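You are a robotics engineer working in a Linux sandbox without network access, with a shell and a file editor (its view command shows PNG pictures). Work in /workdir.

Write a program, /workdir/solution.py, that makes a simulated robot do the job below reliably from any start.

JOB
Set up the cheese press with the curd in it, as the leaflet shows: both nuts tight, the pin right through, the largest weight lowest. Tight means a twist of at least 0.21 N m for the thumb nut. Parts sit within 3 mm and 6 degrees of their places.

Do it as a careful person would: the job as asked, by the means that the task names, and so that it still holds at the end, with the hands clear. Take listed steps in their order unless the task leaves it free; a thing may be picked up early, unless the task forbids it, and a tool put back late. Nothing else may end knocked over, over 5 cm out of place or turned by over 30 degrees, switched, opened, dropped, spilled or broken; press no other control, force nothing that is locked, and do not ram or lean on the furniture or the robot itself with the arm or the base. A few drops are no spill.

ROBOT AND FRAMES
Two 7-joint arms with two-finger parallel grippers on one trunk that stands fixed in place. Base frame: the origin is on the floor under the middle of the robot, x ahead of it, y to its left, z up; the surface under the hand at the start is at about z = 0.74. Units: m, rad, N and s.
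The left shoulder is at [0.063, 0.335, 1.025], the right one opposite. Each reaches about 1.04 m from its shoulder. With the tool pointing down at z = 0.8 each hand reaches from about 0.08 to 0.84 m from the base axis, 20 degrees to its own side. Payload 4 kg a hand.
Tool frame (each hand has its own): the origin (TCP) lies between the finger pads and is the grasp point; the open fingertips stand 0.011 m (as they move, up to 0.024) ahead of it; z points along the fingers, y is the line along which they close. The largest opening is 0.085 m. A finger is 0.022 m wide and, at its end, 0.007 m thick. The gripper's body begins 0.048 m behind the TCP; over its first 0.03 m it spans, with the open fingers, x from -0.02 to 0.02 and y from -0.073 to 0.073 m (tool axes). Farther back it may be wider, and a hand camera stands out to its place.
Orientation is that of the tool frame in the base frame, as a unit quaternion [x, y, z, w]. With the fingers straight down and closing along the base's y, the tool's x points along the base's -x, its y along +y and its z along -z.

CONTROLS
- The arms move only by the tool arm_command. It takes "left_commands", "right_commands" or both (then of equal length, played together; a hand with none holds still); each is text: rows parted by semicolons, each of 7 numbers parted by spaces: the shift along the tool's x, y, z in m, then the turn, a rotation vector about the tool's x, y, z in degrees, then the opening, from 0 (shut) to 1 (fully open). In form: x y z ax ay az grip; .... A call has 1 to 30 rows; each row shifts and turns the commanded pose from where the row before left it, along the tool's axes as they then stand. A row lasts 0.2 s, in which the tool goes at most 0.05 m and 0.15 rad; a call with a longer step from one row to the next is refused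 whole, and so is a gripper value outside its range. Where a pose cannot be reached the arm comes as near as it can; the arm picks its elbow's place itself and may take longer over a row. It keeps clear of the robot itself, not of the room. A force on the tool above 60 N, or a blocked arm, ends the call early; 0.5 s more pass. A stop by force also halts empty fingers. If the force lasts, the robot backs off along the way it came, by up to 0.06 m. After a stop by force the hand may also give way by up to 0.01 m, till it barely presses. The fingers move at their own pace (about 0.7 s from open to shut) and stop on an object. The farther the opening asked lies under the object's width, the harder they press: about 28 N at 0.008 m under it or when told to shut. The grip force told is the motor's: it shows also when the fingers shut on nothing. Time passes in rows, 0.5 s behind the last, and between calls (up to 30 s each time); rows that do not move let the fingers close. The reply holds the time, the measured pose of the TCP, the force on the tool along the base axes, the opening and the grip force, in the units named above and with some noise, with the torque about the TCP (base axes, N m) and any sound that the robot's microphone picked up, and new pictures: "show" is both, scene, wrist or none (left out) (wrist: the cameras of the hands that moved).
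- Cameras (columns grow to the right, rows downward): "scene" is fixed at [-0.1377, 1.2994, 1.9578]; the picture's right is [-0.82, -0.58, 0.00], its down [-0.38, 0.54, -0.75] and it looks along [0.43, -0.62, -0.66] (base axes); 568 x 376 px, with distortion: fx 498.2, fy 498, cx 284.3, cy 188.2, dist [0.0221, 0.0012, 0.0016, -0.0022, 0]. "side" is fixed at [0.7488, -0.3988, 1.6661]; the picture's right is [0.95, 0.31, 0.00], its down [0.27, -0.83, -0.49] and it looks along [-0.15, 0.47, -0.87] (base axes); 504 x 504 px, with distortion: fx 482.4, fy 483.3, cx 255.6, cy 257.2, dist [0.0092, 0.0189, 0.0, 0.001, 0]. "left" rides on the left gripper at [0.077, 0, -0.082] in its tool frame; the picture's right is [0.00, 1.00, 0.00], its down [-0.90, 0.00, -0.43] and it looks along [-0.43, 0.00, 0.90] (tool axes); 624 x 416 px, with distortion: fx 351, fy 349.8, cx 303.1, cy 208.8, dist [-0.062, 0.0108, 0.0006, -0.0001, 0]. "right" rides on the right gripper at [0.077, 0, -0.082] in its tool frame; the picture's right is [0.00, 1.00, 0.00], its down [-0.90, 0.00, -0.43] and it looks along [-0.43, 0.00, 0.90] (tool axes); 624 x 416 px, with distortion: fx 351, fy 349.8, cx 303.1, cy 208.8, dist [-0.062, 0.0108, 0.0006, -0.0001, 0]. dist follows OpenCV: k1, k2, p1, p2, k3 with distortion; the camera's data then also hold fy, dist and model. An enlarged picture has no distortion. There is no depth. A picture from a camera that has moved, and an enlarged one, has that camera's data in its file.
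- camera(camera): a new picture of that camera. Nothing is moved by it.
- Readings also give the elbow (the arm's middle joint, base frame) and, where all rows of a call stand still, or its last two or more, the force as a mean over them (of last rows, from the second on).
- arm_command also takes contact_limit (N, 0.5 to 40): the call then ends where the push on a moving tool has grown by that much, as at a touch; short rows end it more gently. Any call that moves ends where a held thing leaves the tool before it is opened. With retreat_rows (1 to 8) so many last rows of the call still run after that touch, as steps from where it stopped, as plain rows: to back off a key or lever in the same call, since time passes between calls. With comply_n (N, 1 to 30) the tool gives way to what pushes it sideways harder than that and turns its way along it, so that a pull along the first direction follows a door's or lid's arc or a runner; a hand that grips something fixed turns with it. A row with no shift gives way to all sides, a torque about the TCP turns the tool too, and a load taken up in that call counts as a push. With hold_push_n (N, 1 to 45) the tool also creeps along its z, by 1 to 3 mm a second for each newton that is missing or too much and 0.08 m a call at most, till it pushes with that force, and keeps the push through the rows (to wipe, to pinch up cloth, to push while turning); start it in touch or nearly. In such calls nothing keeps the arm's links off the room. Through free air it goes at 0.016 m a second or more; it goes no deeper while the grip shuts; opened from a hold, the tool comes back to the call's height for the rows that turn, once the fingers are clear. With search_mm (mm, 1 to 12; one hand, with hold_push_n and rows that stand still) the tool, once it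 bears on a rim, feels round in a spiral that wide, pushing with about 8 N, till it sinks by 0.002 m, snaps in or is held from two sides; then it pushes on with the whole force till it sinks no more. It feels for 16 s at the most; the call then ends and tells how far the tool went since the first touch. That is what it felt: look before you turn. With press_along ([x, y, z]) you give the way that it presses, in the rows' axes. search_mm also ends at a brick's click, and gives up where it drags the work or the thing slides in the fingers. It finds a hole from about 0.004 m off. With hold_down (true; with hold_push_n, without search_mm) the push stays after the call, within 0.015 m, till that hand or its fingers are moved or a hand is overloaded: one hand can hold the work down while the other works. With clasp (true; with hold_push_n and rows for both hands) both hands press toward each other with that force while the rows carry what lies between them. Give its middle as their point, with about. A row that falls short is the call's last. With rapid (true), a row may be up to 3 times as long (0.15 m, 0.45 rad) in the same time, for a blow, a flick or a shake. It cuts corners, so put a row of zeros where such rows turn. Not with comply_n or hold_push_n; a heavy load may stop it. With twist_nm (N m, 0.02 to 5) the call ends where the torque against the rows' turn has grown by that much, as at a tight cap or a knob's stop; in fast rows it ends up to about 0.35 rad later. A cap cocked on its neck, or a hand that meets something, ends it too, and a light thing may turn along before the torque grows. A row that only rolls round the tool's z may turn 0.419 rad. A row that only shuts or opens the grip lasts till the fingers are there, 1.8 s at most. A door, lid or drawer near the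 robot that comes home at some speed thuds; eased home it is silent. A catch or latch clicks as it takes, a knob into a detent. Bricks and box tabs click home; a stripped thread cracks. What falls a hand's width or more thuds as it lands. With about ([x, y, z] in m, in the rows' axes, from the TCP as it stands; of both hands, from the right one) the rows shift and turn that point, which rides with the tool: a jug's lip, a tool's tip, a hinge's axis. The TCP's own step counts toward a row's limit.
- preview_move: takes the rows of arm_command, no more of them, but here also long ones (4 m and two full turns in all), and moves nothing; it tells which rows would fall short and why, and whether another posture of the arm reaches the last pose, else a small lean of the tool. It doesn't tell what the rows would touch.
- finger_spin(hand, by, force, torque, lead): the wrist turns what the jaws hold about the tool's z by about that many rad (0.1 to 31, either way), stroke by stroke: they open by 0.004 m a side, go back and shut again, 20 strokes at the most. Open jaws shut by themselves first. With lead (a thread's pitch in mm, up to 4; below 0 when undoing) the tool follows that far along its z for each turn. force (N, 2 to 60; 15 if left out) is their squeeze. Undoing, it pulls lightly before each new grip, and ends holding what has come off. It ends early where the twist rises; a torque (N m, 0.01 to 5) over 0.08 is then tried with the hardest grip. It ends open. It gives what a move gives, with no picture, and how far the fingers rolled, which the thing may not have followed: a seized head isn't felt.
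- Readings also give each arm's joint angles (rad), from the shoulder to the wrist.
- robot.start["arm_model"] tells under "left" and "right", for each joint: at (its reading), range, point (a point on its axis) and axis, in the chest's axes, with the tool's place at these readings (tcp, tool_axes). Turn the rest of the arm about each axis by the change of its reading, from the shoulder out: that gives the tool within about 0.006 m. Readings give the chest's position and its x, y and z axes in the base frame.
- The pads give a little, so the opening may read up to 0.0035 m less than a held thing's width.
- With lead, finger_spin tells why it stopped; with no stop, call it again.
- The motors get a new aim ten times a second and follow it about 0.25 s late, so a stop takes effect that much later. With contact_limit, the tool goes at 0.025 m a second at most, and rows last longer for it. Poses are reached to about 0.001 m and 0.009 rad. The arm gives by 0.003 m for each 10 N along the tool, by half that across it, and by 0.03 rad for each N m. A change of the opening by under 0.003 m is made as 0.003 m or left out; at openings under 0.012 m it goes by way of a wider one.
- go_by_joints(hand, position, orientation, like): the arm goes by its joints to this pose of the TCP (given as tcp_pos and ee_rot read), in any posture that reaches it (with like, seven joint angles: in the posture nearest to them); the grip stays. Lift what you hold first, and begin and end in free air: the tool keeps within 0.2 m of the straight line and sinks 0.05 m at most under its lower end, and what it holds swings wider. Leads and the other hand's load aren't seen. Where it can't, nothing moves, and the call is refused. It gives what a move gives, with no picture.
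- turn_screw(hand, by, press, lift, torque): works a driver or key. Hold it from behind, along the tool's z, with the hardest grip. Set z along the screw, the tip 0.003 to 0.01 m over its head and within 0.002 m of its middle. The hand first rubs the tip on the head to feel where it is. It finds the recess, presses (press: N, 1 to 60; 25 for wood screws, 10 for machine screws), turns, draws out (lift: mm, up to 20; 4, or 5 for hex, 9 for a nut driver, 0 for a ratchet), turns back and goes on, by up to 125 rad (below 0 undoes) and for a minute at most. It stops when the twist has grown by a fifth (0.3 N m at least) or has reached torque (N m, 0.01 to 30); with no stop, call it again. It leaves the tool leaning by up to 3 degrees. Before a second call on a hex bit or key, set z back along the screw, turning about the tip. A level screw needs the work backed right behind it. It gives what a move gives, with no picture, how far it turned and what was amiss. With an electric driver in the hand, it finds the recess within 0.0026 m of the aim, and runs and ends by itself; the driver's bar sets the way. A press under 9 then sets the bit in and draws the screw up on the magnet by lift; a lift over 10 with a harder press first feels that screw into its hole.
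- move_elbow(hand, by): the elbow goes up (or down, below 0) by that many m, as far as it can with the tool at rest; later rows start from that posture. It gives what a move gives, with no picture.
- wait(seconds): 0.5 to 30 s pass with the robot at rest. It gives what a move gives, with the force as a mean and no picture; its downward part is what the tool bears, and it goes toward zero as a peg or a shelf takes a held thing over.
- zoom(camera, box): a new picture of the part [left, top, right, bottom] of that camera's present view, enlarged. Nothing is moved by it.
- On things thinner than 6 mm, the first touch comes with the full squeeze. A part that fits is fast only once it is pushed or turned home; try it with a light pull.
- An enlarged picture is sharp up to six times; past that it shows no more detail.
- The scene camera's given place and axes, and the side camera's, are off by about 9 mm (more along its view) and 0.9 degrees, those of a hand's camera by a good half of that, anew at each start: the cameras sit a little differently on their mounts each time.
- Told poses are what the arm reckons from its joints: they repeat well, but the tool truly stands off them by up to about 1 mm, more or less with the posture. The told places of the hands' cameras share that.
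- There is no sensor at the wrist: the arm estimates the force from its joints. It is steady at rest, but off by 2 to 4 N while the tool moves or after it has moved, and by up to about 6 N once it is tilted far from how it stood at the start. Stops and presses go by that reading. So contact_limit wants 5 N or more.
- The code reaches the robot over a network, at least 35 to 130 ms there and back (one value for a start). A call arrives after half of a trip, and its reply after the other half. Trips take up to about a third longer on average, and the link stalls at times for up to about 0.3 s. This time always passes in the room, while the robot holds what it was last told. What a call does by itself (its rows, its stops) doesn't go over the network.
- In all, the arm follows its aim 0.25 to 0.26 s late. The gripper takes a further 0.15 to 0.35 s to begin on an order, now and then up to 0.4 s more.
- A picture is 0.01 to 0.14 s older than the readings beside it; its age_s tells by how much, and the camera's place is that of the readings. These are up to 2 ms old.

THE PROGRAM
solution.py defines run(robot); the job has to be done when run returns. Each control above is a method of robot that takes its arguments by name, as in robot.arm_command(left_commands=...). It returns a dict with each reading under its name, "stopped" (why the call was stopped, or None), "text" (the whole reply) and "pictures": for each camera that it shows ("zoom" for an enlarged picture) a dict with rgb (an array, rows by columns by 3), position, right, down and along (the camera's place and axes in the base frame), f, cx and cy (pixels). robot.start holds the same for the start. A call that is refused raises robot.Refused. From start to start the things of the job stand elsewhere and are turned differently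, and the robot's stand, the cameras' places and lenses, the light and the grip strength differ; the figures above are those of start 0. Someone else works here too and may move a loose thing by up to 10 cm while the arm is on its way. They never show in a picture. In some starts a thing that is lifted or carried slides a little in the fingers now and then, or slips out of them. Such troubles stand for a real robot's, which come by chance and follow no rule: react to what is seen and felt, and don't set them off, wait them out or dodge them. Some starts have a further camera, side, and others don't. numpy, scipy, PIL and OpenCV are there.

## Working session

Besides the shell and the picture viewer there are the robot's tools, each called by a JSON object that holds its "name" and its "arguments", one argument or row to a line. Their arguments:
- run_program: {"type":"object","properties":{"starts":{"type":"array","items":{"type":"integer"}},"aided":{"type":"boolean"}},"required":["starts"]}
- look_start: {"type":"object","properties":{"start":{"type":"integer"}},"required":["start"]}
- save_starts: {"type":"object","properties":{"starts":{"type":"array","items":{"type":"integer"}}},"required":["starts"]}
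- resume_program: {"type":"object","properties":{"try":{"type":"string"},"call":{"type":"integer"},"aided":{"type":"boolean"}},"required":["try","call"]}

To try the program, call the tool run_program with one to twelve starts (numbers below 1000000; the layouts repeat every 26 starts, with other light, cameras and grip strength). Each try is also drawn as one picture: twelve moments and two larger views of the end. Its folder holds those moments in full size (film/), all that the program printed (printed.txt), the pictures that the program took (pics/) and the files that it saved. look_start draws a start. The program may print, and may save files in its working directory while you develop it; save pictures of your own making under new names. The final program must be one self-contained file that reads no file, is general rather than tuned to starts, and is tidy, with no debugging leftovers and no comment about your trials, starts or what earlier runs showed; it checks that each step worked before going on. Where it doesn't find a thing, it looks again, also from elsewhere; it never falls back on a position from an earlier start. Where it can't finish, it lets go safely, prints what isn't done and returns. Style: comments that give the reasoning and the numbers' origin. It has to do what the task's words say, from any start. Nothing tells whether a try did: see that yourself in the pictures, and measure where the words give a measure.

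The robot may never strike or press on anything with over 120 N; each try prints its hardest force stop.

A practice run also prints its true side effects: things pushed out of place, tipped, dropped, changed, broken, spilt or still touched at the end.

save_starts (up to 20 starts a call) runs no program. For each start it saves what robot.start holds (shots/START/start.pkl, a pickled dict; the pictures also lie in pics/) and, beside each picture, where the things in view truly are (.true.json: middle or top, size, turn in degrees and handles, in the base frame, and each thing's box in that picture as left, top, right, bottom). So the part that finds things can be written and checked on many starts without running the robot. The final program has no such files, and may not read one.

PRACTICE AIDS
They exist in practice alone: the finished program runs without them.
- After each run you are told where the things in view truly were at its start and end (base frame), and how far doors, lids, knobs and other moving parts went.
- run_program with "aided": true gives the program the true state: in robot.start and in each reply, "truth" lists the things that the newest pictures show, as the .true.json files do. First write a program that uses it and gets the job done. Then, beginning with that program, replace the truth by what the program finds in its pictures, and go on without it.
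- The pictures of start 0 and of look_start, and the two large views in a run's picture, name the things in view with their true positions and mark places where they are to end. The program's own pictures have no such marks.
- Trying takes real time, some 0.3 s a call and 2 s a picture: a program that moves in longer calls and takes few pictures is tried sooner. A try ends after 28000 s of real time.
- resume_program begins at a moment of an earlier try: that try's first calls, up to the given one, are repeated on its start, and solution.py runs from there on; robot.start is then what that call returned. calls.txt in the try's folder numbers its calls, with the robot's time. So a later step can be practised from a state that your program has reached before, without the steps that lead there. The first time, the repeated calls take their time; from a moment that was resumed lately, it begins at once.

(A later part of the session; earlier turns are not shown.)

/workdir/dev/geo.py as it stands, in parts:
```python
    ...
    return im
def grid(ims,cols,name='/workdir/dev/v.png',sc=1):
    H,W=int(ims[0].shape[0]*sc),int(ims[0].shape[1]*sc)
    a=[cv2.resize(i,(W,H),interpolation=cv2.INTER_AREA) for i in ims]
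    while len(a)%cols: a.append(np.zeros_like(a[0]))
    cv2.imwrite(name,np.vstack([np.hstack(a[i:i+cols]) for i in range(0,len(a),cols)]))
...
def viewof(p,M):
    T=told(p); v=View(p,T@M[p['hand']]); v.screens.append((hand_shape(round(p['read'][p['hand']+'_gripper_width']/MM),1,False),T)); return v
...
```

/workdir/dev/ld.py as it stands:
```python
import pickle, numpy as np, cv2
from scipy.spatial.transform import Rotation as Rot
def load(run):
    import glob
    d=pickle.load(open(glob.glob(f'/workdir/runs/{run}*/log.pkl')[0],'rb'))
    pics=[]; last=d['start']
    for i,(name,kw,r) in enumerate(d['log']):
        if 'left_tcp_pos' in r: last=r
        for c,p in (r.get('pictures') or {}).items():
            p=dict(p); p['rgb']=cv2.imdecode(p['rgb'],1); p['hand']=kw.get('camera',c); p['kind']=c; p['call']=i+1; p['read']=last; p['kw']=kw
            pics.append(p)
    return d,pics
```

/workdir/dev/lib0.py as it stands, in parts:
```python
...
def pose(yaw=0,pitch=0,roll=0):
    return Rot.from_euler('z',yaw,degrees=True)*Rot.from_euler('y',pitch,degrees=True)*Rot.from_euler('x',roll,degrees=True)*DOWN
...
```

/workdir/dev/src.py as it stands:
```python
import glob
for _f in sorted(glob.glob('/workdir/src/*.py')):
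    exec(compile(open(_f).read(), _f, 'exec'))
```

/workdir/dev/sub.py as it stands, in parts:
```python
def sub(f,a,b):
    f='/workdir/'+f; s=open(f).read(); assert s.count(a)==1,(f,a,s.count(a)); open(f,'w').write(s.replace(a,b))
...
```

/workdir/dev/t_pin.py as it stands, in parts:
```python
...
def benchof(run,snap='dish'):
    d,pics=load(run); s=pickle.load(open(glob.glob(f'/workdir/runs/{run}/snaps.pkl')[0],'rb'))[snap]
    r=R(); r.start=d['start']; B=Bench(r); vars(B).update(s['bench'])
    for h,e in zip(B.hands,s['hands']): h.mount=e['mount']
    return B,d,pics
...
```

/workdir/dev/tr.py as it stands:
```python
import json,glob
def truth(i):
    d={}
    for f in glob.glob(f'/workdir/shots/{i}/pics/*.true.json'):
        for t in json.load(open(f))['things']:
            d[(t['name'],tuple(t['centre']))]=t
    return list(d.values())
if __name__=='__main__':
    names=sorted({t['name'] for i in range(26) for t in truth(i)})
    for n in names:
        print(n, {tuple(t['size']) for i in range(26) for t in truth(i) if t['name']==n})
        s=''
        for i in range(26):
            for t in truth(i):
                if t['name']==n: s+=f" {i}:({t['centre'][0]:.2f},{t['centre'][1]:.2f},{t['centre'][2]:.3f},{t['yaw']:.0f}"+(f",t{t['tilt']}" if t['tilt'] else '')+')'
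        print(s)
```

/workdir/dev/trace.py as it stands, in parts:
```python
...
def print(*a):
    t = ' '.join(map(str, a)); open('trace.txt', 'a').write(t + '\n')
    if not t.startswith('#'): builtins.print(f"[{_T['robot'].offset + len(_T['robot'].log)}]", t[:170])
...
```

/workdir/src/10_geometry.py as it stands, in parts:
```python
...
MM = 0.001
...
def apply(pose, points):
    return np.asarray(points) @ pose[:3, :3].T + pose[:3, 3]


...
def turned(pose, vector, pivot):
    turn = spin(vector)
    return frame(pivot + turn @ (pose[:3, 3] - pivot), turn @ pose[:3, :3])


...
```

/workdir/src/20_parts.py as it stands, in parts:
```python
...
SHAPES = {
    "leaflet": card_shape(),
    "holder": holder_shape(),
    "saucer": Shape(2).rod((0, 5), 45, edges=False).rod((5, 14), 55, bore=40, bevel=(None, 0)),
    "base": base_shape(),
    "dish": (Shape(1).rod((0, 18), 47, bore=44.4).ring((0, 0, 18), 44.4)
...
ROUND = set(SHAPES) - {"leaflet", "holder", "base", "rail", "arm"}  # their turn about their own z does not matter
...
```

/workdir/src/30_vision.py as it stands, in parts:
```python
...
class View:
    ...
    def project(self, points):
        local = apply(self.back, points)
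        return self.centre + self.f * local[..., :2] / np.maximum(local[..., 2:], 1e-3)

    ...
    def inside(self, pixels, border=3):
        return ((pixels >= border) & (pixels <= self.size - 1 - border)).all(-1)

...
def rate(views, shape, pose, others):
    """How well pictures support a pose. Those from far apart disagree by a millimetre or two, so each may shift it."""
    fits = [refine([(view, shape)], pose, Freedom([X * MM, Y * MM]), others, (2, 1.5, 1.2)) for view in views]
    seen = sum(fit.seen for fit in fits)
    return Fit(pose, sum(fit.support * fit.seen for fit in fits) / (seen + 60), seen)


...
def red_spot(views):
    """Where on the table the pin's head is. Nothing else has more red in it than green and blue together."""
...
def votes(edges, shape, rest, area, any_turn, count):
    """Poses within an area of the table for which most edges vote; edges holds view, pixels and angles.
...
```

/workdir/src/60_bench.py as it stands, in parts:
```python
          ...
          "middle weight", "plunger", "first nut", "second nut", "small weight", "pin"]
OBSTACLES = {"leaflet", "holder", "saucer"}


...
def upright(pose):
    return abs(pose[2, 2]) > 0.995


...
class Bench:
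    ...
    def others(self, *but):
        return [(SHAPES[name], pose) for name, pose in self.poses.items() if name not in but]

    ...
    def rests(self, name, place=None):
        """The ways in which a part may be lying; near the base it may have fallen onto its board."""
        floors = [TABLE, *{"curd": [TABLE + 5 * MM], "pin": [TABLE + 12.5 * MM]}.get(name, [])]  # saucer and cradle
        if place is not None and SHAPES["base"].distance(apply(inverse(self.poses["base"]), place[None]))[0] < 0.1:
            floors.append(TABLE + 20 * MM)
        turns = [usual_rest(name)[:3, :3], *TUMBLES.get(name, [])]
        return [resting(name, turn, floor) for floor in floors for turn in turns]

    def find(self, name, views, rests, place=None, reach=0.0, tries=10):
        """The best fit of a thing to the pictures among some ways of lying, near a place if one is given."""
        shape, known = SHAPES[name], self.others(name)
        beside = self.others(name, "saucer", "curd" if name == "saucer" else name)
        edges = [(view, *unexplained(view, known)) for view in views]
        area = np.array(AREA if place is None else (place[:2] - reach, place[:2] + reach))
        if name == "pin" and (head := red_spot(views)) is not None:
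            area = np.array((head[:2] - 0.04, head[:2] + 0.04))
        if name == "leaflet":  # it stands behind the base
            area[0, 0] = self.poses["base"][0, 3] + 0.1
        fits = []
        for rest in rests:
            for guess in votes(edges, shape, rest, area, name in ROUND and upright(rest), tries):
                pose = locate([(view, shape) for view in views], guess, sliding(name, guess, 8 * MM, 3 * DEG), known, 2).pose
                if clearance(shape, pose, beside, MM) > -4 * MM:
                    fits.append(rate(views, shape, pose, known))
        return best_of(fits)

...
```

```bash
cd /workdir; cat src/70_job.py; cat dev/x_job.py dev/log.py dev/trace.py dev/t_sv2.py dev/t_pin.py dev/b dev/build.sh dev/rs.py
```

```text
# ---------------------------------------------------------------- the job

def keep_turn(name, pose, like):
    """The pose among those that look the same which is turned most like another."""
    if name not in ROUND:
        return pose
    change = pose[:3, :3].T @ like[:3, :3]
    return pose @ level(0, math.atan2(change[1, 0] - change[0, 1], change[0, 0] + change[1, 1]))


def stops(bench, name, turn, room=30 * MM):
    """Free places on the table, in the middle of the arms' reach, where a part can be set down turned like so."""
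    shape, others = SHAPES[name], bench.others(name)
    rest = resting(name, turn)
    rest = shifted(rest, -apply(rest, shape.middle) * [1, 1, 0])
    middle = np.array([0.5, bench.poses["base"][1, 3]])
    places = sorted(itertools.product(np.arange(0.4, 0.66, 0.02), np.arange(-0.4, 0.52, 0.02)),
                    key=lambda place: np.linalg.norm(place - middle))
    for yaw in [0] if name in ROUND and upright(rest) else np.arange(12) * 30 * DEG:
        for place in places:
            pose = level([*place, 0], yaw) @ rest
            if (bench.table.find_simplex(apply(pose, shape.wires[::5])[:, :2]) >= 0).all() \
                    and clearance(shape, pose, others, room) >= room:
                yield pose
                break


def plan(bench, name):
    """The grip for a part's next move, and whether that move ends on its seat."""
    start, goals = bench.poses[name], alike(name, bench.seat(name))
    usual = usual_rest(name)[:3, :3]
    grip = functools.partial(best_grip, bench.hands, name, [TABLE_TOP, *bench.others(name)])
    direct = best = grip(start, goals, True)

    def by_way_of(turn, room, onward):
        nonlocal best, limit
        for stop in stops(bench, name, turn, room) if limit > 0 else ():
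            second = onward(stop)
            first = second.hand and grip(start, alike(name, stop), False, limit - second.cost)
            if first and first.hand:
                best, limit = first, first.cost + second.cost

    # Setting it down on the way has to be worth the trouble. A leaning hand needs more room there.
    limit = direct.cost - 5
    for room in (30 * MM, 60 * MM, 90 * MM):
        if room == 30 * MM or not best.hand:
            by_way_of(usual, room, lambda stop: grip(stop, goals, True, limit))
    # One move turns a part by little more than a right angle, so one that is upside down is first laid on its side.
    for room in (60 * MM, 30 * MM):
        if not best.hand and name in TUMBLES:
            by_way_of(TUMBLES[name][0] if name in ROUND else start[:3, :3], room, lambda stop: grip(
                stop, alike(name, shifted(resting(name, usual), stop[:3, 3] * [1, 1, 0])) if name in ROUND else
                [level(stop[:3, 3] * [1, 1, 0] + TABLE * Z, yaw_of(stop))], False, limit))
    if not best.hand:
        raise Trouble(f"neither hand can get at the {name}")
    return best, best is direct


def in_hand(hand, name, view, others):
    """Measure how a part lies between the pads; it can slide along them and swing about the closing line."""
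    shape, held = hand.load
    tool = hand.pose
    pivot = apply(inverse(held), Z * (fingertip(hand.width) - 5 * MM))
    x, y, z = tool[:3, :3].T
    rocking = [x * DEG] if name in ("dish", "curd") else []  # the others have flat or straight sides
    slight = Freedom([x * MM, y * MM, z * MM], [y * DEG, *rocking], pivot)
    wide = Freedom([x * 8 * MM, z * 8 * MM], [y * 14 * DEG], pivot)
    fit = refine([(view, shape)], tool @ held, slight, others, (6, 4, 3, 2, 1.5, 1.2))
    slid = refine([(view, shape)], locate([(view, shape)], tool @ held, wide, others).pose, slight, others)
    fit = slid if slid.support > fit.support + 0.08 else fit
    trace("held", name, fit, tool @ held, view, others, tool)
    if fit.support < 0.4:
        raise Trouble(f"the {name} is not seen between the fingers")
    hand.load = (shape, inverse(tool) @ fit.pose)


def pick(bench, name, grip):
    hand, hold, shape = grip.hand, grip.hold, SHAPES[name]
    views = []

    def tool():
        return keep_turn(name, bench.poses[name], grip.take) @ inverse(grip.held)

    def look(shift):
        views.append(hand.look(apply(bench.poses[name], shape.wires[::5]), shift))
        # One picture does for a thing that stands on the table, since its height is known.
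        bench.measure(name, views[-1:] if upright(bench.poses[name]) else views, shift)

    bench.use(hand)
    hand.hold = hold
    hand.grip(hold.opening)
    points = apply(bench.poses[name], shape.wires[::3])
    bench.travel(hand, bench.vantage(hand, tool(), points[points[:, 2] > points[:, 2].mean()]))
    look(10 * MM)
    above = 22 * MM
    while bench.room(hand, shifted(tool(), above * Z), 12 * MM) < 12 * MM and above < 80 * MM:
        above += 4 * MM
    bench.travel(hand, shifted(tool(), above * Z))
    look(4 * MM)
    if hand.move(shifted(tool(), (above - 6 * MM) * Z), tool(), step=4 * MM, contact_limit=7):
        raise Trouble(f"the fingers met something beside the {name}")
    hand.settle(tool(), 0.8 * MM)
    trace("at", name, hand, tool())
    hand.origin = keep_turn(name, bench.poses[name], grip.take)
    held = inverse(hand.pose) @ hand.origin
    held[1, 3] = grip.held[1, 3]  # the pads centre it
    if name == "curd":
        # 7 mm of squash take about 3 N: enough to carry it and well under the 7 N that dent it.
        hand.grip(hold.width - 7 * MM)
        hand.note(hand.robot.wait(seconds=1.5))
        shape = curd_shape(hand.width / MM + 1.3)
    else:
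        hand.grip(hold.width - 12 * MM)
    trace("shut", name, hand, tool())
    if not hand.holding() or name != "curd" and not -3.5 * MM < hand.width - hold.width < 2.5 * MM:
        raise Trouble(f"the fingers did not close on the {name}")
    hand.load = (shape, held)
    del bench.poses[name]
    if hand.move(shifted(hand.pose, 25 * MM * Z), step=8 * MM):
        raise Trouble(f"the {name} did not come up: {hand.reply['stopped']}")


def let_go(bench, name, hand):
    bench.poses[name] = hand.pose @ hand.load[1]
    hand.load = None
    hand.grip(hand.hold.opening)


def slide_in(hand, goal, way, sway=0 * X):
    """Go on to a pose with care, slowest at first and at last; tell how far short of it a touch came.

    Swaying over the first millimetres finds an opening that has no chamfer.
    """
    length = (goal[:3, 3] - hand.pose[:3, 3]) @ way
    gone, poses = 0.0, []
    while gone < length:
        swaying = sway.any() and gone < 8 * MM
        gone = min(gone + (0.5 if swaying else 2 if gone < 9 * MM or gone > length - 7 * MM else 5) * MM, length)
        poses.append(shifted(goal, (gone - length) * way + swaying * math.cos(len(poses) * math.pi / 2) * sway))
    hand.play(poses + [goal], contact_limit=7)
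    return (goal[:3, 3] - hand.pose[:3, 3]) @ way


def set_down(bench, name, hand, pose):
    """Stand a part on the table. If it is not seen in the hand, the touch alone finds the table."""
    bench.travel(hand, shifted(pose, 25 * MM * Z) @ inverse(hand.load[1]))
    with contextlib.suppress(Trouble):
        in_hand(hand, name, hand.look(apply(hand.pose @ hand.load[1], hand.load[0].wires[::5]), 8 * MM), bench.others())
    hand.move(shifted(pose, 14 * MM * Z) @ inverse(hand.load[1]), step=6 * MM, contact_limit=7)
    slide_in(hand, shifted(pose, -MM * Z) @ inverse(hand.load[1]), -Z)
    let_go(bench, name, hand)
    bench.poses[name] = pose


def put_in(bench, name, grip, nudge):
    """Bring a held part onto its seat, aiming a nudge beside it, and let go; where it sticks, keep hold."""
    hand, part = grip.hand, PARTS[name]

    def seat():
        return keep_turn(name, bench.seat(name), grip.put)

    def way():
        return seat()[:3, :3] @ part.way

    def tool(back):
        return shifted(seat(), -back * way()) @ inverse(hand.load[1])

    def look(*points):
        view = hand.look(np.vstack([apply(hand.pose @ hand.load[1], hand.load[0].wires[::5]), *points]), 8 * MM)
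        in_hand(hand, name, view, bench.others())
        return view

    marks = apply(bench.poses[part.on], part.marks)
    bench.travel(hand, bench.vantage(hand, tool(0), marks))
    bench.measure(part.on, [look(marks)], 6 * MM, 3 * DEG, [(hand.load[0], hand.pose @ hand.load[1])])
    # The arm has 0.4 mm to the fork's back wall, so it goes in 3 mm before it and is drawn back later.
    x, y = seat()[:3, :2].T * MM
    ahead, sway, slack = (3 * x, 1.3 * y, 8 * MM) if name == "arm" else (0 * x, 0 * y, 2.3 * MM)
    aside = ahead + nudge[0] * x + nudge[1] * y
    bench.travel(hand, shifted(tool(part.depth + 12 * MM), aside))
    look()
    over = shifted(tool(part.depth + 4 * MM), aside)
    hand.move(over, step=4 * MM)
    hand.settle(over, points=apply(hand.load[1] @ inverse(part.seat), part.marks))
    trace("over", name, hand, over)
    goal = shifted(tool(part.early or -1 * MM), aside)
    short = slide_in(hand, goal, way(), sway)
    trace("in", name, hand, goal, short)
    with contextlib.suppress(Trouble):  # it may have slid in the pads instead of going in
        look()
    trace("true", name, hand, tool(0))
    if max(short, (tool(part.early)[:3, 3] - hand.pose[:3, 3]) @ way()) - MM > slack:
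        print(f"the {name} stuck {short / MM:.0f} mm short of its seat")
        hand.move(shifted(over, -8 * MM * way()), step=8 * MM)
        return False
    let_go(bench, name, hand)
    bench.poses[name] = shifted(seat(), ahead)
    return True


def inspect(bench, name, hand):
    """The shift from its seat to where a part stands, seen from over the opened fingers in one picture with it."""
    part, shape = PARTS[name], SHAPES[name]
    hand.move(shifted(hand.pose, 45 * MM * Z), step=0.015)
    marks = apply(bench.poses[part.on], part.marks)
    view = hand.look(np.vstack([apply(bench.poses[name], shape.wires[::5]), marks]), 8 * MM)
    host, pose = bench.refit(part.on, [view], 3 * MM, 2 * DEG), bench.refit(name, [view], 5 * MM, 2 * DEG)
    if pose is None:
        raise Trouble(f"the {name} is not seen on its seat")
    off = pose[:3, 3] - (bench.seat(name) if host is None else host @ part.seat)[:3, 3]
    trace("text", name, "off seat", np.round(off @ bench.poses["base"][:3, :3] / MM, 1))
    return off


def draw_back(bench, hand, off):
    """Take the arm again where it has settled on the plunger and slide it to the fork's back wall."""
    along = bench.seat("arm")[:3, 0]
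    tool = shifted(hand.pose, -45 * MM * Z)
    if hand.move(shifted(tool, 12 * MM * Z), tool, step=8 * MM, contact_limit=7):
        raise Trouble("the fingers met something beside the arm")
    hand.grip(0)
    goal = shifted(hand.pose, 0.5 * MM * Z - (off @ along) * along)
    hand.move(goal, step=MM)
    hand.settle(goal)
    hand.grip(hand.hold.opening)
    bench.poses["arm"] = bench.seat("arm")


def seated(bench, name, pose):
    """Whether a part is at its seat, or a nut at least on its stud."""
    error = inverse(keep_turn(name, bench.seat(name), pose)) @ pose
    rise = THREAD * ("nut" in name)
    return (np.linalg.norm(error[:3, 3] - np.clip(error[2, 3], 0, rise) * Z) < 2.5 * MM
            and np.linalg.norm(turn_of(error)) < 5 * DEG)


def advance(bench, name):
    """Do the next move of a part: to a better place on the table, or onto its seat, where it joins the press."""
    hand = None
    if name == "pin" and not bench.close_up(name, bench.poses[name]):  # too thin to be made out from high up
        raise Trouble("the pin is not where it was")
    if not seated(bench, name, bench.poses[name]):
        grip, direct = plan(bench, name)
        trace("plan", name, grip, direct)
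        hand = grip.hand
        pick(bench, name, grip)
        if not direct:
            return set_down(bench, name, hand, grip.put)
        if not any(put_in(bench, name, grip, nudge) for nudge in ((0, 0), (0, 0), (1, 1), (-1, -1))):
            raise Trouble(f"the {name} does not go in")
        bench.poses[name] = shifted(bench.poses[name], THREAD * ("nut" in name) * Z)
    if "nut" in name:
        hand = screw_down(bench, name)
    if hand:
        off = inspect(bench, name, hand)
        for _ in range(3):
            if name == "arm" and off @ bench.seat(name)[:3, 0] > 1.2 * MM:
                draw_back(bench, hand, off)
                off = inspect(bench, name, hand)
        if np.linalg.norm(off) > 3.2 * MM:
            raise Trouble(f"the {name} stands {np.linalg.norm(off) / MM:.0f} mm off its seat")
    bench.poses[name] = bench.seat(name)
    bench.press.append(name)


def free_hands(bench, name):
    """Leave both hands empty and clear of the work."""
    for hand in bench.hands:
        if hand.load and hand.holding():
            # It goes back where it came from, unless that was on top of something.
            back = hand.origin
            if apply(back, SHAPES[name].wires)[:, 2].min() > TABLE + 8 * MM:
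                back = min(stops(bench, name, back[:3, :3]), default=back,
                           key=lambda stop: np.linalg.norm(turn_of(keep_turn(name, stop, back) @ inverse(back))))
            with contextlib.suppress(Trouble):
                set_down(bench, name, hand, keep_turn(name, back, hand.origin))
        if hand.load:
            let_go(bench, name, hand)
        if hand.hold and bench.room(hand, hand.pose, 15 * MM) < 15 * MM:
            hand.grip(max(hand.hold.opening, hand.opening))
            hand.move(shifted(hand.pose, 45 * MM * Z), step=0.015)


def review(bench):
    """After a mishap, see whether the press has moved and whether the part put in last is still on its seat."""
    base, last = bench.poses["base"], bench.press[-1]
    views = bench.around(apply(base, 0.03 * Z), 0.34, 0.2)
    pose = bench.refit("base", views, 15 * MM, 6 * DEG)
    if pose is None:
        fit = bench.find("base", views, [usual_rest("base")], base[:3, 3], 0.15)
        pose = fit.pose if fit.support > 0.4 else base
    bench.put("base", pose)
    if last != "base" and rate(views, SHAPES[last], bench.poses[last], bench.others(last)).support < 0.3:
        bench.press.remove(last)
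        bench.places[last] = bench.poses.pop(last)[:3, 3]


def assemble(bench):
    """Put the parts in by the leaflet's order, taking up each anew after whatever goes wrong."""
    moves = collections.Counter()
    while name := next((name for name in PARTS if name not in bench.press), None):
        moves[name] += 1
        if moves[name] > 8:
            raise Trouble(f"the {name} could not be put in")
        trace("step", name, bench)
        try:
            if name not in bench.poses:
                bench.seek(name, bench.places.get(name))
            advance(bench, name)
        except (Trouble, bench.robot.Refused) as trouble:
            print(f"{trouble}; looking again")
            carried = any(hand.load for hand in bench.hands)
            free_hands(bench, name)
            if name in bench.poses:
                bench.places[name] = apply(bench.poses.pop(name), SHAPES[name].middle)
            if carried or moves[name] > 1:
                with contextlib.suppress(Trouble):
                    review(bench)


def begin(bench):
    for hand in bench.hands:
        calibrated = hand.calibrate()
        hand.move(shifted(hand.pose, 0.05 * Z))
        with contextlib.suppress(bench.robot.Refused):
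            hand.unwind(hand.home)
        if not (calibrated or hand.calibrate()):  # now against another background
            raise Trouble(f"the {hand.side} camera does not show its fingers")
    bench.survey()
    # The nuts are alike, so each goes to the nearer stud.
    nuts = [name for name in PARTS if "nut" in name and name in bench.poses]
    poses = min(itertools.permutations(bench.poses[name] for name in nuts),
                key=lambda poses: sum(gap(bench.seat(name), pose) ** 2 for name, pose in zip(nuts, poses)))
    bench.poses.update(zip(nuts, poses))
def snapshot(bench, robot, name):
    import pickle, copy
    keys = ('mount', 'told_mount', 'opening', 'lens', 'picture_size', 'shoulder', 'roll_sign', 'home', 'heading_sign', 'hold', 'origin')
    S = _T.setdefault('snaps', {}); key = name
    while key in S: key += '+'
    S[key] = dict(call=robot.offset + len(robot.log), bench={k: copy.deepcopy(v) for k, v in vars(bench).items() if k not in ('hands', 'robot', 'offsets')},
        hands=[{**{k: getattr(h, k) for k in keys if k != 'hold'}, 'side': h.side, 'load': None} for h in bench.hands])
    pickle.dump(S, open('snaps.pkl', 'wb'))

def restore(robot):
    import pickle
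    name, s = pickle.load(open('/workdir/dev/resume.pkl', 'rb'))
    bench = Bench.__new__(Bench); vars(bench).update(s['bench']); bench.hands = []; bench.robot = robot
    bench.offsets = itertools.cycle([0 * X, 0.06 * (X + Y)]); vars(bench).setdefault('places', {})
    for d in s['hands']:
        h = Hand.__new__(Hand); h.origin = None; vars(h).update(d); h.robot = robot; h.hold = None; h.note(robot.start); bench.hands.append(h)
    robot.offset = s['call']
    return bench, name

def run(robot):
    robot = _T['robot'] = Log(robot)
    try:
        if robot.start.get('pictures') and robot.start['time'] < 0.05:
            bench = Bench(robot); begin(bench); name = None
        else:
            bench, name = restore(robot)
        if experiment(bench, name): return
        assemble(bench)
        for hand in bench.hands: bench.park(hand)
        print('DONE')
    except Trouble as e:
        print('GAVE UP', e)
    finally:
        robot.save()

class Log:
    """Development only: records every call and reply."""
    def __init__(self, robot):
        self._r = robot; self.start = robot.start; self.Refused = robot.Refused; self.log = []; self.offset = 0
    def __getattr__(self, name):
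        f = getattr(self._r, name)
        def call(**kw):
            try:
                r = f(**kw)
            except self._r.Refused as e:
                self.log.append((name, kw, {'refused': str(e)})); raise
            d = dict(r)
            if d.get('pictures'):
                d['pictures'] = {c: {k: (v if k != 'rgb' else cv2.imencode('.jpg', v, [cv2.IMWRITE_JPEG_QUALITY, 97, cv2.IMWRITE_JPEG_SAMPLING_FACTOR, cv2.IMWRITE_JPEG_SAMPLING_FACTOR_444])[1]) for k, v in p.items()} for c, p in d['pictures'].items()}
            self.log.append((name, kw, d))
            return r
        return call
    def save(self):
        import pickle
        pickle.dump({'start': self.start, 'log': self.log}, open('log.pkl', 'wb'))
_T = {'n': 0, 'robot': None, 'brief': []}
import builtins
def print(*a):
    t = ' '.join(map(str, a)); open('trace.txt', 'a').write(t + '\n')
    if not t.startswith('#'): builtins.print(f"[{_T['robot'].offset + len(_T['robot'].log)}]", t[:170])
def trace(kind, name, *a):
    f1 = lambda v: '[' + ' '.join(f'{x:.1f}' for x in v) + ']'
    R = _T['robot']; pre = f"#{R.offset + len(R.log)} {kind} {name}:"
    if kind == 'step': snapshot(a[0], R, name)
    elif kind == 'text': print(pre, *a)
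    elif kind == 'joints':
        h = a[0]; _, heading, lean, elbow, bend, roll = h.posture(a[1]); d = h.joints - [h.heading_sign * heading, lean, 0, elbow, 0, bend, h.roll_sign * roll]
        if abs(d).max() > 1.4 or gap(h.pose, a[1]) > 3 * MM: print(pre, h.side, f1(h.joints), f1(d), f'{gap(h.pose, a[1]) / MM:.1f}')
    elif kind == 'survey' and a[0].pose is None: print(pre, 'none')
    elif kind == 'survey':
        f = a[0]; print(pre, f'{f.support:.2f} {f.seen}', f1(f.pose[:3, 3] / MM), f'yaw {yaw_of(f.pose) / DEG:.0f} tilt {tilt_of(f.pose) / DEG:.0f}')
    elif kind in ('measure', 'held'):
        f, guess, view, others = a[:4]; B = a[4][:3, :3].T if kind == 'held' else np.eye(3); c = SHAPES[name].middle
        print(pre, f'{f.support:.2f} {f.seen}', f1(B @ (apply(f.pose, c) - apply(guess, c)) / MM), f1(B @ turn_of(f.pose @ inverse(guess)) / DEG), f'z {f.pose[2, 3] / MM - 740:.1f} tilt {tilt_of(f.pose) / DEG:.1f}')
        im = view.rgb[:, :, ::-1].copy(); _, px, an = outline(view, SHAPES[name], f.pose, others)
        if len(px) and len(view.edgels[0]):
            off, far, _ = matches(view, px, an)
            for (x, y), d, o in zip(px, far, off):
                cv2.circle(im, (int(x * 16), int(y * 16)), 16, (0, 255, 0) if d < 4 and abs(o) < 1.5 else (255, 0, 255), -1, cv2.LINE_AA, 4)
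        cv2.putText(im, f'{pre} {f.support:.2f}', (4, 16), 0, .55, (0, 0, 255), 2)
        _T['n'] += 1; cv2.imwrite(f"t{_T['n']:03d}_{R.offset + len(R.log)}_{kind}_{name.replace(' ', '')}.jpg", im)
    elif kind == 'plan':
        g = a[0]; T = g.put @ inverse(g.held); K = g.take @ inverse(g.held)
        print(pre, g.hand.side, 'direct' if a[1] else 'relay', f'cost {g.cost:.1f} lean {math.acos(min(1, -T[2, 2])) / DEG:.0f}', 'take', f1(np.array(g.hand.posture(K))[[0,4,5]] / [MM, DEG, DEG]), 'put', f1(np.array(g.hand.posture(T))[[0,4,5]] / [MM, DEG, DEG]))
    else:
        h, goal = a[:2]
        print(pre, f"t {h.reply['time']:.0f} off", f1((h.pose - goal)[:3, 3] / MM), f1(turn_of(h.pose @ inverse(goal)) / DEG), 'F', f1(h.force), f'w {h.width / MM:.1f} sq {h.squeeze:.0f}', (h.reply['stopped'] or '')[:18], *[f'{x / MM:.1f}' for x in a[2:]])
exec(open('/workdir/dev/t_pin.py').read().split("if __name__")[0])
import time
def one(run):
    B,d,pics=benchof(run); M={h.side:h.mount for h in B.hands}
    vs=[viewof(p,M) for p in pics if p['kind']!='zoom'][:8]
    B.poses={}; B.press=['base']; B.sweep=lambda: vs; S={}
    global trace
    def trace(k,n,f): S.setdefault(n,[]).append(round(f.support,2))
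    t0=time.time(); B.survey(); tr=truth(int(run.split('start')[1])%26)
    print(run,'%.0fs'%(time.time()-t0),'missing',[n for n in SOUGHT if n not in B.poses],'off',{n:round(miss(n,p,tr),1) for n,p in B.poses.items() if miss(n,p,tr)>3},{n:[float(x) for x in s] for n,s in S.items() if len(s)>2 or (len(s)>1 and s[-1]>s[0]+.05)},flush=True)
for run in sys.argv[1:]: one(run)
exec(open('/workdir/dev/geo.py').read())
def trace(*a): pass
class R: pass
def benchof(run,snap='dish'):
    d,pics=load(run); s=pickle.load(open(glob.glob(f'/workdir/runs/{run}/snaps.pkl')[0],'rb'))[snap]
    r=R(); r.start=d['start']; B=Bench(r); vars(B).update(s['bench'])
    for h,e in zip(B.hands,s['hands']): h.mount=e['mount']
    return B,d,pics
if __name__=='__main__':
  for i in (10,13,22,24,25):
    B,d,pics=benchof(f'032_start{i}'); W=B.poses; n='pin'
    for k in list(PARTS)[:9]: W[k]=seat_of(B,k)
    part=PARTS[n]; P=W[n]; rel=inverse(W['holder'])@P
    print(i,n,'at',P[:3,3]*1000,'axis',P[:3,2],'in holder',rel[:3,3]*1000,rel[:3,2])
    for P in (W[n],seat_of(B,n)):
      floor = apply(P, SHAPES[n].wires)[:, 2].min(); rows=[]
      for spot,lean,side in itertools.product(part.spots,part.leans,part.sides):
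        for pose in alike(n,P):
            tool=pose@pinch(part,spot,lean,side,[(-pose[2,:3],apply(pose,spot)[2]-floor-2.3*MM),(part.down,part.dip)])
            e=min(effort(h,tool,.07*Z)[0] for h in B.hands)
            if tool[2,2]<-.5:
                sh=hand_shape(round(part.opening/MM),2)
                c={k:clearance(sh,tool,[(SHAPES[k],v)],.01)*1000 for k,v in W.items()}; c['table']=clearance(sh,tool,[TABLE_TOP],.01)*1000
                k=min(c,key=c.get); rows.append((e<math.inf,round(c[k],1),k,round(e,1),round(lean/DEG),side,round(min(h.posture(tool).stretch for h in B.hands),3)))
      print('   ',sorted(rows,reverse=True)[:2], 'least stretch', min(r[-1] for r in rows))
#!/bin/bash
/workdir/dev/build.sh dev/log.py dev/trace.py dev/x_job.py dev/x_exp.py
#!/bin/bash
# build.sh [extra files]: concatenates src (and dev-only extras) into solution.py
cd /workdir
python - "$@" <<'P'
import sys,glob
open('solution.py','w').write('\n\n\n'.join(open(f).read().strip('\n') for f in sorted(glob.glob('src/*.py'))+sys.argv[1:]).replace('\n\n\n# ------','\n\n\n# ------')+'\n')
P
python -m py_compile solution.py && wc -l solution.py
import sys,pickle,glob
run=glob.glob(f'/workdir/runs/{sys.argv[1]}*')[0]
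S=pickle.load(open(run+'/snaps.pkl','rb'))
if len(sys.argv)<3: print({k:v['call'] for k,v in S.items()})
else:
    pickle.dump((sys.argv[2],S[sys.argv[2]]),open('/workdir/dev/resume.pkl','wb')); print('resume',run.split('/')[-1],'call',S[sys.argv[2]]['call'])
```

```bash
cd /workdir; cat dev/sub.py; python - <<'P'
exec(open('dev/sub.py').read())
sub('src/60_bench.py','''        beside = self.others(name, "saucer", "curd" if name == "saucer" else name)
''','''        beside = self.others(name, "saucer", NESTED.get(name))
''')
sub('src/60_bench.py','''OBSTACLES = {"leaflet", "holder", "saucer"}
''','''NESTED = {"saucer": "curd", "pin": "holder", "holder": "pin"}  # these lie in each other, closer than their shapes tell
''')
P
grep -n OBSTACLES src/*.py; dev/b; ls runs | tr '\n' ' '; python dev/t_sv2.py 032_start4 032_start17 032_start25
```

```text
def sub(f,a,b):
    f='/workdir/'+f; s=open(f).read(); assert s.count(a)==1,(f,a,s.count(a)); open(f,'w').write(s.replace(a,b))
def between(f,a,b,new):
    f='/workdir/'+f; s=open(f).read(); i=s.index(a); j=s.index(b,i) if b else len(s); open(f,'w').write(s[:i]+new+s[j:])
1867 solution.py
003_start2 004_start0 005_start0 006_start0 007_start15 008_start15 009_start15 010_start15 010_start19 010_start2 011_start0 011_start17 012_start0 012_start17 012_start18 012_start2 012_start4 012_start7 013_start19 014_start19 015_start19 016_start19 017_start19 018_start19 019_start19 020_start2 020_start4 021_start19 022_start19 023_start19 024_start19 024_start2 025_start19 026_start19 027_start19 028_start19 029_start19 030_start19 031_start19 032_start0 032_start10 032_start13 032_start14 032_start17 032_start22 032_start24 032_start25 032_start4 032_start5 033_start10 033_start14 033_start25 033_start4 034_start14 032_start4 60s missing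 [] off {} {'middle weight': [0.59, 0.65], 'pin': [0.5, 0.5, 0.5]}
032_start17 54s missing [] off {} {'rail': [0.33, 0.75]}
032_start25 49s missing [] off {'pin': np.float64(42.2)} {'pin': [0.45, 0.45, 0.45]}
```

```bash
cd /workdir; cat dev/geo.py | head -60; cat > dev/t_p25.py <<'P'
exec(open('/workdir/dev/t_pin.py').read().split("if __name__")[0])
run=sys.argv[1]
B,d,pics=benchof(run); M={h.side:h.mount for h in B.hands}
vs=[viewof(p,M) for p in pics if p['kind']!='zoom'][:8]
old=B.poses['pin']; print('old',old[:3,3],old[:3,2]); del B.poses['pin']
print(red_spot(vs))
print('old rate',rate(vs,SHAPES['pin'],old,B.others('pin'))[1:])
for r in B.rests('pin'):
    f=B.find('pin',vs,[r],tries=6); print(np.round(r[2],3),f.support,f.seen,None if f.pose is None else (f.pose[:3,3].round(3),f.pose[:3,2].round(2)))
ims=[]
for v in vs:
    c=v.project(old[None,:3,3])[0]
    if v.inside(c,40): ims.append(cv2.resize(v.rgb[int(c[1])-40:int(c[1])+40,int(c[0])-40:int(c[0])+40,::-1],None,fx=5,fy=5,interpolation=cv2.INTER_CUBIC))
cv2.imwrite('dev/v.png',np.hstack(ims))
P
python dev/t_p25.py 032_start25
```

```text
import sys; sys.path.insert(0,'/workdir/dev')
from ld import *
exec(open('/workdir/dev/src.py').read())
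from tr import truth
np.set_printoptions(precision=2,suppress=True,linewidth=200)
NOM=frame([0.0768,0,-0.0809],spin(-25.535*DEG*Y)@np.array([[0,-1,0],[1,0,0],[0,0,1.]]))
def told(p):
    R=np.c_[p['right'],p['down'],p['along']]; u,_,vt=np.linalg.svd(R); R=u@vt@NOM[:3,:3].T
    return frame(p['read'][p['hand']+'_tcp_pos'],Rotation.from_quat(p['read'][p['hand']+'_ee_rot']).as_matrix())
def mount(q): return NOM@frame(np.array(q[:3])*MM,spin(np.array(q[3:])*DEG))
def mkview(p,q):
    if 'view' not in p: p['view']=View(p,np.eye(4)); p['tool']=told(p)
    v=p['view']; v.pose=p['tool']@mount(q); v.back=inverse(v.pose); v.eye=v.pose[:3,3]
    return v
def draw(v,items,sc=1):
    im=cv2.resize(v.rgb[:,:,::-1],None,fx=sc,fy=sc,interpolation=cv2.INTER_CUBIC)
    for sh,pose,*o in items:
        _,px,an=outline(v,sh,pose,*o)
        if not len(px): continue
        off,far,_=matches(v,px,an)
        for (x,y),f,o in zip(px,far,off):
            cv2.circle(im,(int(((x+.5)*sc-.5)*16),int(((y+.5)*sc-.5)*16)),14,(0,255,0) if f<3 and abs(o)<1 else (255,0,255),-1,cv2.LINE_AA,4)
    return im
def grid(ims,cols,name='/workdir/dev/v.png',sc=1):
    H,W=int(ims[0].shape[0]*sc),int(ims[0].shape[1]*sc)
    a=[cv2.resize(i,(W,H),interpolation=cv2.INTER_AREA) for i in ims]
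    while len(a)%cols: a.append(np.zeros_like(a[0]))
    cv2.imwrite(name,np.vstack([np.hstack(a[i:i+cols]) for i in range(0,len(a),cols)]))
def triang(vs,pxs):
    A=np.zeros((3,3));b=np.zeros(3)
    for v,px in zip(vs,pxs):
        d=unit(v.pose[:3,:3]@np.r_[(px-v.centre)/v.f,1]); M=np.eye(3)-np.outer(d,d); A+=M;b+=M@v.eye
    return np.linalg.solve(A,b)
def onplane(v,px,o,n):
    d=v.pose[:3,:3]@np.r_[(np.array(px)-v.centre)/v.f,1]; return v.eye+d*((o-v.eye)@n)/(d@n)

def mountof(d,pics,h):
    class R:
        start=d['start']
        def __init__(s): s.z=[p for p in pics if p['hand']==h][:2]
        def zoom(s,**k): return {'pictures':{'zoom':s.z.pop(0)}}
    H=Hand(R(),h); H.calibrate(); return H.mount
def viewof(p,M):
    T=told(p); v=View(p,T@M[p['hand']]); v.screens.append((hand_shape(round(p['read'][p['hand']+'_gripper_width']/MM),1,False),T)); return v
TN={'base':'cheese press base','dish':'whey dish','mould':'cheese mould','curd':'round of curd','follower':'wooden follower','rail':'head rail','first nut':'thumb nut','second nut':'thumb nut','plunger':'press plunger','arm':'press arm','pin':'pivot pin','large weight':'large iron weight','middle weight':'middle iron weight','small weight':'small iron weight','holder':'pin holder','saucer':'curd saucer'}
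CENTRE={'base':(20,0,72.5),'rail':(-27.5,0,32.5),'arm':(137,0,29),'pin':(0,0,12)}
def miss(name,pose,tr):
    c=apply(pose,np.array(CENTRE.get(name,(0,0,0)))*MM)
    return min((np.hypot(*(c[:2]-t['centre'][:2]))*1000 for t in tr if t['name']==TN.get(name)),default=-1)
old [ 0.7  -0.21  0.75] [-0.91  0.42  0.01]
[ 0.7  -0.21  0.75]
old rate (np.float64(0.5026698384275069), 1473)
[-1.    0.    0.    0.75] 0.4511269532136865 1106 (array([ 0.71, -0.21,  0.75]), array([ 0.91, -0.41,  0.03]))
[-0.98  0.    0.17  0.75] 0.3715890553031056 1717 (array([ 0.68, -0.2 ,  0.74]), array([ 0.86, -0.33,  0.39]))
[-0.94  0.    0.34  0.75] 0.3645806839667664 1646 (array([ 0.68, -0.2 ,  0.75]), array([ 0.9 , -0.39,  0.19]))
[-0.98  0.   -0.21  0.75] 0.5524454830526302 1507 (array([ 0.7 , -0.21,  0.75]), array([-0.87,  0.48, -0.07]))
[-1.    0.    0.    0.76] 0.4805460914744349 1089 (array([ 0.71, -0.21,  0.75]), array([ 0.91, -0.41,  0.07]))
[-0.98  0.    0.17  0.76] 0.4587154564730797 1090 (array([ 0.71, -0.21,  0.75]), array([ 0.89, -0.44,  0.16]))
[-0.94  0.    0.34  0.77] 0.31744130661285647 975 (array([ 0.71, -0.22,  0.76]), array([ 0.79, -0.38,  0.48]))
[-0.98  0.   -0.21  0.76] 0.34569338469420174 1639 (array([ 0.68, -0.2 ,  0.76]), array([ 0.86, -0.49, -0.15]))
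```

View /workdir/dev/v.png

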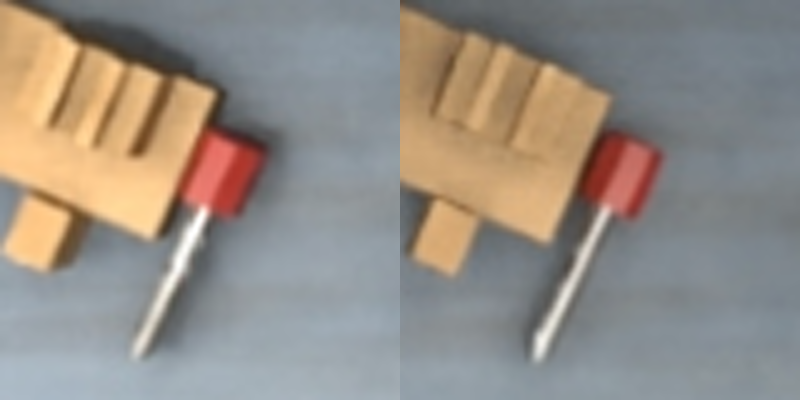

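```bash
cd /workdir; python - <<'P'
exec(open('dev/sub.py').read())
sub('src/60_bench.py','''            for guess in votes(edges, shape, rest, area, name in ROUND and upright(rest), tries):
''','''            guesses = votes(edges, shape, rest, area, name in ROUND and upright(rest), tries)
            if name == "pin":  # its head, which gets the most votes, looks the same from either end
                guesses += [turned(guess, Z * math.pi, apply(guess, -9 * MM * Z)) for guess in guesses]
            for guess in guesses:
''')
P
dev/b; python dev/t_p25.py 032_start25 | head -5; cat dev/t_plan4.py; cat dev/tr.py
```

```text
1870 solution.py
old [ 0.7  -0.21  0.75] [-0.91  0.42  0.01]
[ 0.7  -0.21  0.75]
old rate (np.float64(0.5026698384275069), 1473)
[-1.    0.    0.    0.75] 0.5057196509991213 1479 (array([ 0.7 , -0.21,  0.75]), array([-0.92,  0.39,  0.01]))
[-0.98  0.    0.17  0.75] 0.3715890553031056 1717 (array([ 0.68, -0.2 ,  0.74]), array([ 0.86, -0.33,  0.39]))
exec(open('/workdir/dev/t_pin.py').read().split("if __name__")[0])
import time
rng=np.random.default_rng(int(sys.argv[1])); B,d,pics=benchof('032_start0')
for k in range(int(sys.argv[2])):
    x,y,yaw=rng.uniform(.68,.755),rng.uniform(-.08,.2),rng.uniform(60,112)*rng.choice([-1,1])
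    W=B.poses={'base':level((x,y,TABLE),yaw*DEG),'leaflet':frame([x+0.15,y,0.751],spin(-Y*55*DEG))}; o='%.3f %.3f %4.0f'%(x,y,yaw)
    B.table=Delaunay(np.array([[.45,-.4],[.45,.45],[.9,.45],[.9,-.4]]))
    for n,p in PARTS.items():
        gs=[]
        for s in list(stops(B,n)):
            gs.append(best_grip(B.hands,n,s,alike(n,seat_of(B,n)),[TABLE_TOP,*B.others()],True,min([g.cost for g in gs],default=math.inf)))
        c=min(g.cost for g in gs)
        if c>6: o+=f' {n[:3]} {c:.0f}'
        W[n]=seat_of(B,n)
        if 'nut' in n:
            try: h,tool,low,span=strokes(B,n); o+=f' [{h.side[0]}{math.acos(-tool[2,2])/DEG:.0f}/{span/DEG:.0f}]'
            except Trouble: o+=' [FAIL]'
    print(o,flush=True)
import json,glob
def truth(i):
    d={}
    for f in glob.glob(f'/workdir/shots/{i}/pics/*.true.json'):
        for t in json.load(open(f))['things']:
            d[(t['name'],tuple(t['centre']))]=t
    return list(d.values())
if __name__=='__main__':
    names=sorted({t['name'] for i in range(26) for t in truth(i)})
    for n in names:
        print(n, {tuple(t['size']) for i in range(26) for t in truth(i) if t['name']==n})
        s=''
        for i in range(26):
            for t in truth(i):
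                if t['name']==n: s+=f" {i}:({t['centre'][0]:.2f},{t['centre'][1]:.2f},{t['centre'][2]:.3f},{t['yaw']:.0f}"+(f",t{t['tilt']}" if t['tilt'] else '')+')'
        print(s)
```

{"name": "run_program", "arguments": {
  "starts": [10,14]
}}

```text
start 10: the program ran to its end; ended at 1258 s after 644 calls; force stops 0; side effects: none; picture: runs/035_start10/film.png
truly, at the start (base frame, m): cheese press base middle [0.743, 0.102, 0.812], turned -83.0 degrees; whey dish middle [0.594, 0.365, 0.749], turned -65.0 degrees; cheese mould middle [0.575, 0.566, 0.769], turned 68.0 degrees; round of curd middle [0.786, 0.391, 0.766], turned -77.0 degrees; wooden follower middle [0.816, 0.517, 0.754], turned 156.0 degrees; head rail middle [0.472, 0.24, 0.772], turned 95.0 degrees; press plunger middle [0.583, -0.091, 0.771], turned 93.0 degrees; press arm middle [0.578, 0.105, 0.769], turned -88.0 degrees; pivot pin middle [0.835, -0.24, 0.747], turned -161.0 degrees; large iron weight middle [0.611, -0.266, 0.746], turned 132.0 degrees; middle iron weight middle [0.674, -0.143, 0.746], turned -39.0 degrees; small iron weight middle [0.546, -0.149, 0.746], turned 7.0 degrees; thumb nut middle [0.475, 0.386, 0.747], turned -125.0 degrees; thumb nut middle [0.491, -0.126, 0.747], turned 99.0 degrees; curd saucer middle [0.786, 0.391, 0.747], turned -77.0 degrees
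truly, at the end (base frame, m): cheese press base middle [0.733, 0.114, 0.812], turned -86.0 degrees; whey dish middle [0.732, 0.134, 0.764], turned -77.0 degrees; cheese mould middle [0.733, 0.134, 0.788], turned 27.0 degrees; round of curd middle [0.733, 0.135, 0.785], turned -104.0 degrees; wooden follower middle [0.733, 0.135, 0.82], turned 85.0 degrees; head rail middle [0.73, 0.162, 0.887], turned -87.0 degrees; press plunger middle [0.732, 0.135, 0.864], turned 112.0 degrees; press arm middle [0.732, 0.115, 0.924], turned -87.0 degrees; pivot pin middle [0.721, 0.251, 0.909], turned -87.0 degrees; large iron weight middle [0.738, -0.015, 0.91], turned 150.0 degrees; middle iron weight middle [0.738, -0.015, 0.923], turned -34.0 degrees; small iron weight middle [0.737, -0.016, 0.935], turned 7.0 degrees; thumb nut middle [0.728, 0.198, 0.876], turned -172.0 degrees; thumb nut middle [0.736, 0.07, 0.876], turned 100.0 degrees
[357] turning the second nut was stopped: stopped in row 3 (left hand): the held thing left the tool; the commanded pose is now the measured one; looking again
[395] the second nut is nowhere to be seen; looking again
[443] the left hand lost what it held; looking again
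[484] the plunger stuck 38 mm short of its seat
[492] the plunger stuck 37 mm short of its seat
[644] DONE

start 14: the program ran to its end; ended at 918 s after 481 calls; force stops 0; side effects: none; picture: runs/035_start14/film.png
truly, at the start (base frame, m): cheese press base middle [0.636, 0.121, 0.812], turned -94.0 degrees; whey dish middle [0.58, 0.354, 0.749], turned -91.0 degrees; cheese mould middle [0.772, 0.212, 0.769], turned -156.0 degrees; round of curd middle [0.737, 0.379, 0.766], turned -78.0 degrees; wooden follower middle [0.443, 0.38, 0.754], turned 10.0 degrees; head rail middle [0.448, 0.217, 0.772], turned -78.0 degrees; press plunger middle [0.487, -0.147, 0.771], turned -122.0 degrees; press arm middle [0.53, 0.097, 0.769], turned -90.0 degrees; pivot pin middle [0.834, -0.104, 0.747], turned 119.0 degrees; large iron weight middle [0.599, -0.257, 0.746], turned 25.0 degrees; middle iron weight middle [0.554, -0.097, 0.746], turned 102.0 degrees; small iron weight middle [0.487, -0.262, 0.746], turned -122.0 degrees; thumb nut middle [0.539, 0.484, 0.747], turned -105.0 degrees; thumb nut middle [0.442, -0.096, 0.747], turned -18.0 degrees; curd saucer middle [0.737, 0.379, 0.747], turned -78.0 degrees
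truly, at the end (base frame, m): cheese press base middle [0.636, 0.122, 0.812], turned -94.0 degrees; whey dish middle [0.639, 0.142, 0.764], turned -107.0 degrees; cheese mould middle [0.64, 0.142, 0.788], turned 155.0 degrees; round of curd middle [0.642, 0.143, 0.785], turned -97.0 degrees; wooden follower middle [0.64, 0.141, 0.82], turned -9.0 degrees; head rail middle [0.641, 0.169, 0.887], turned -94.0 degrees; press plunger middle [0.639, 0.142, 0.864], turned -98.0 degrees; press arm middle [0.637, 0.121, 0.924], turned -95.0 degrees; pivot pin middle [0.643, 0.258, 0.909], turned -94.0 degrees; large iron weight middle [0.626, -0.008, 0.91], turned 51.0 degrees; middle iron weight middle [0.627, -0.009, 0.923], turned 113.0 degrees; small iron weight middle [0.627, -0.008, 0.935], turned -98.0 degrees; thumb nut middle [0.643, 0.206, 0.876], turned -167.0 degrees; thumb nut middle [0.633, 0.078, 0.876], turned -25.0 degrees
[481] DONE
```

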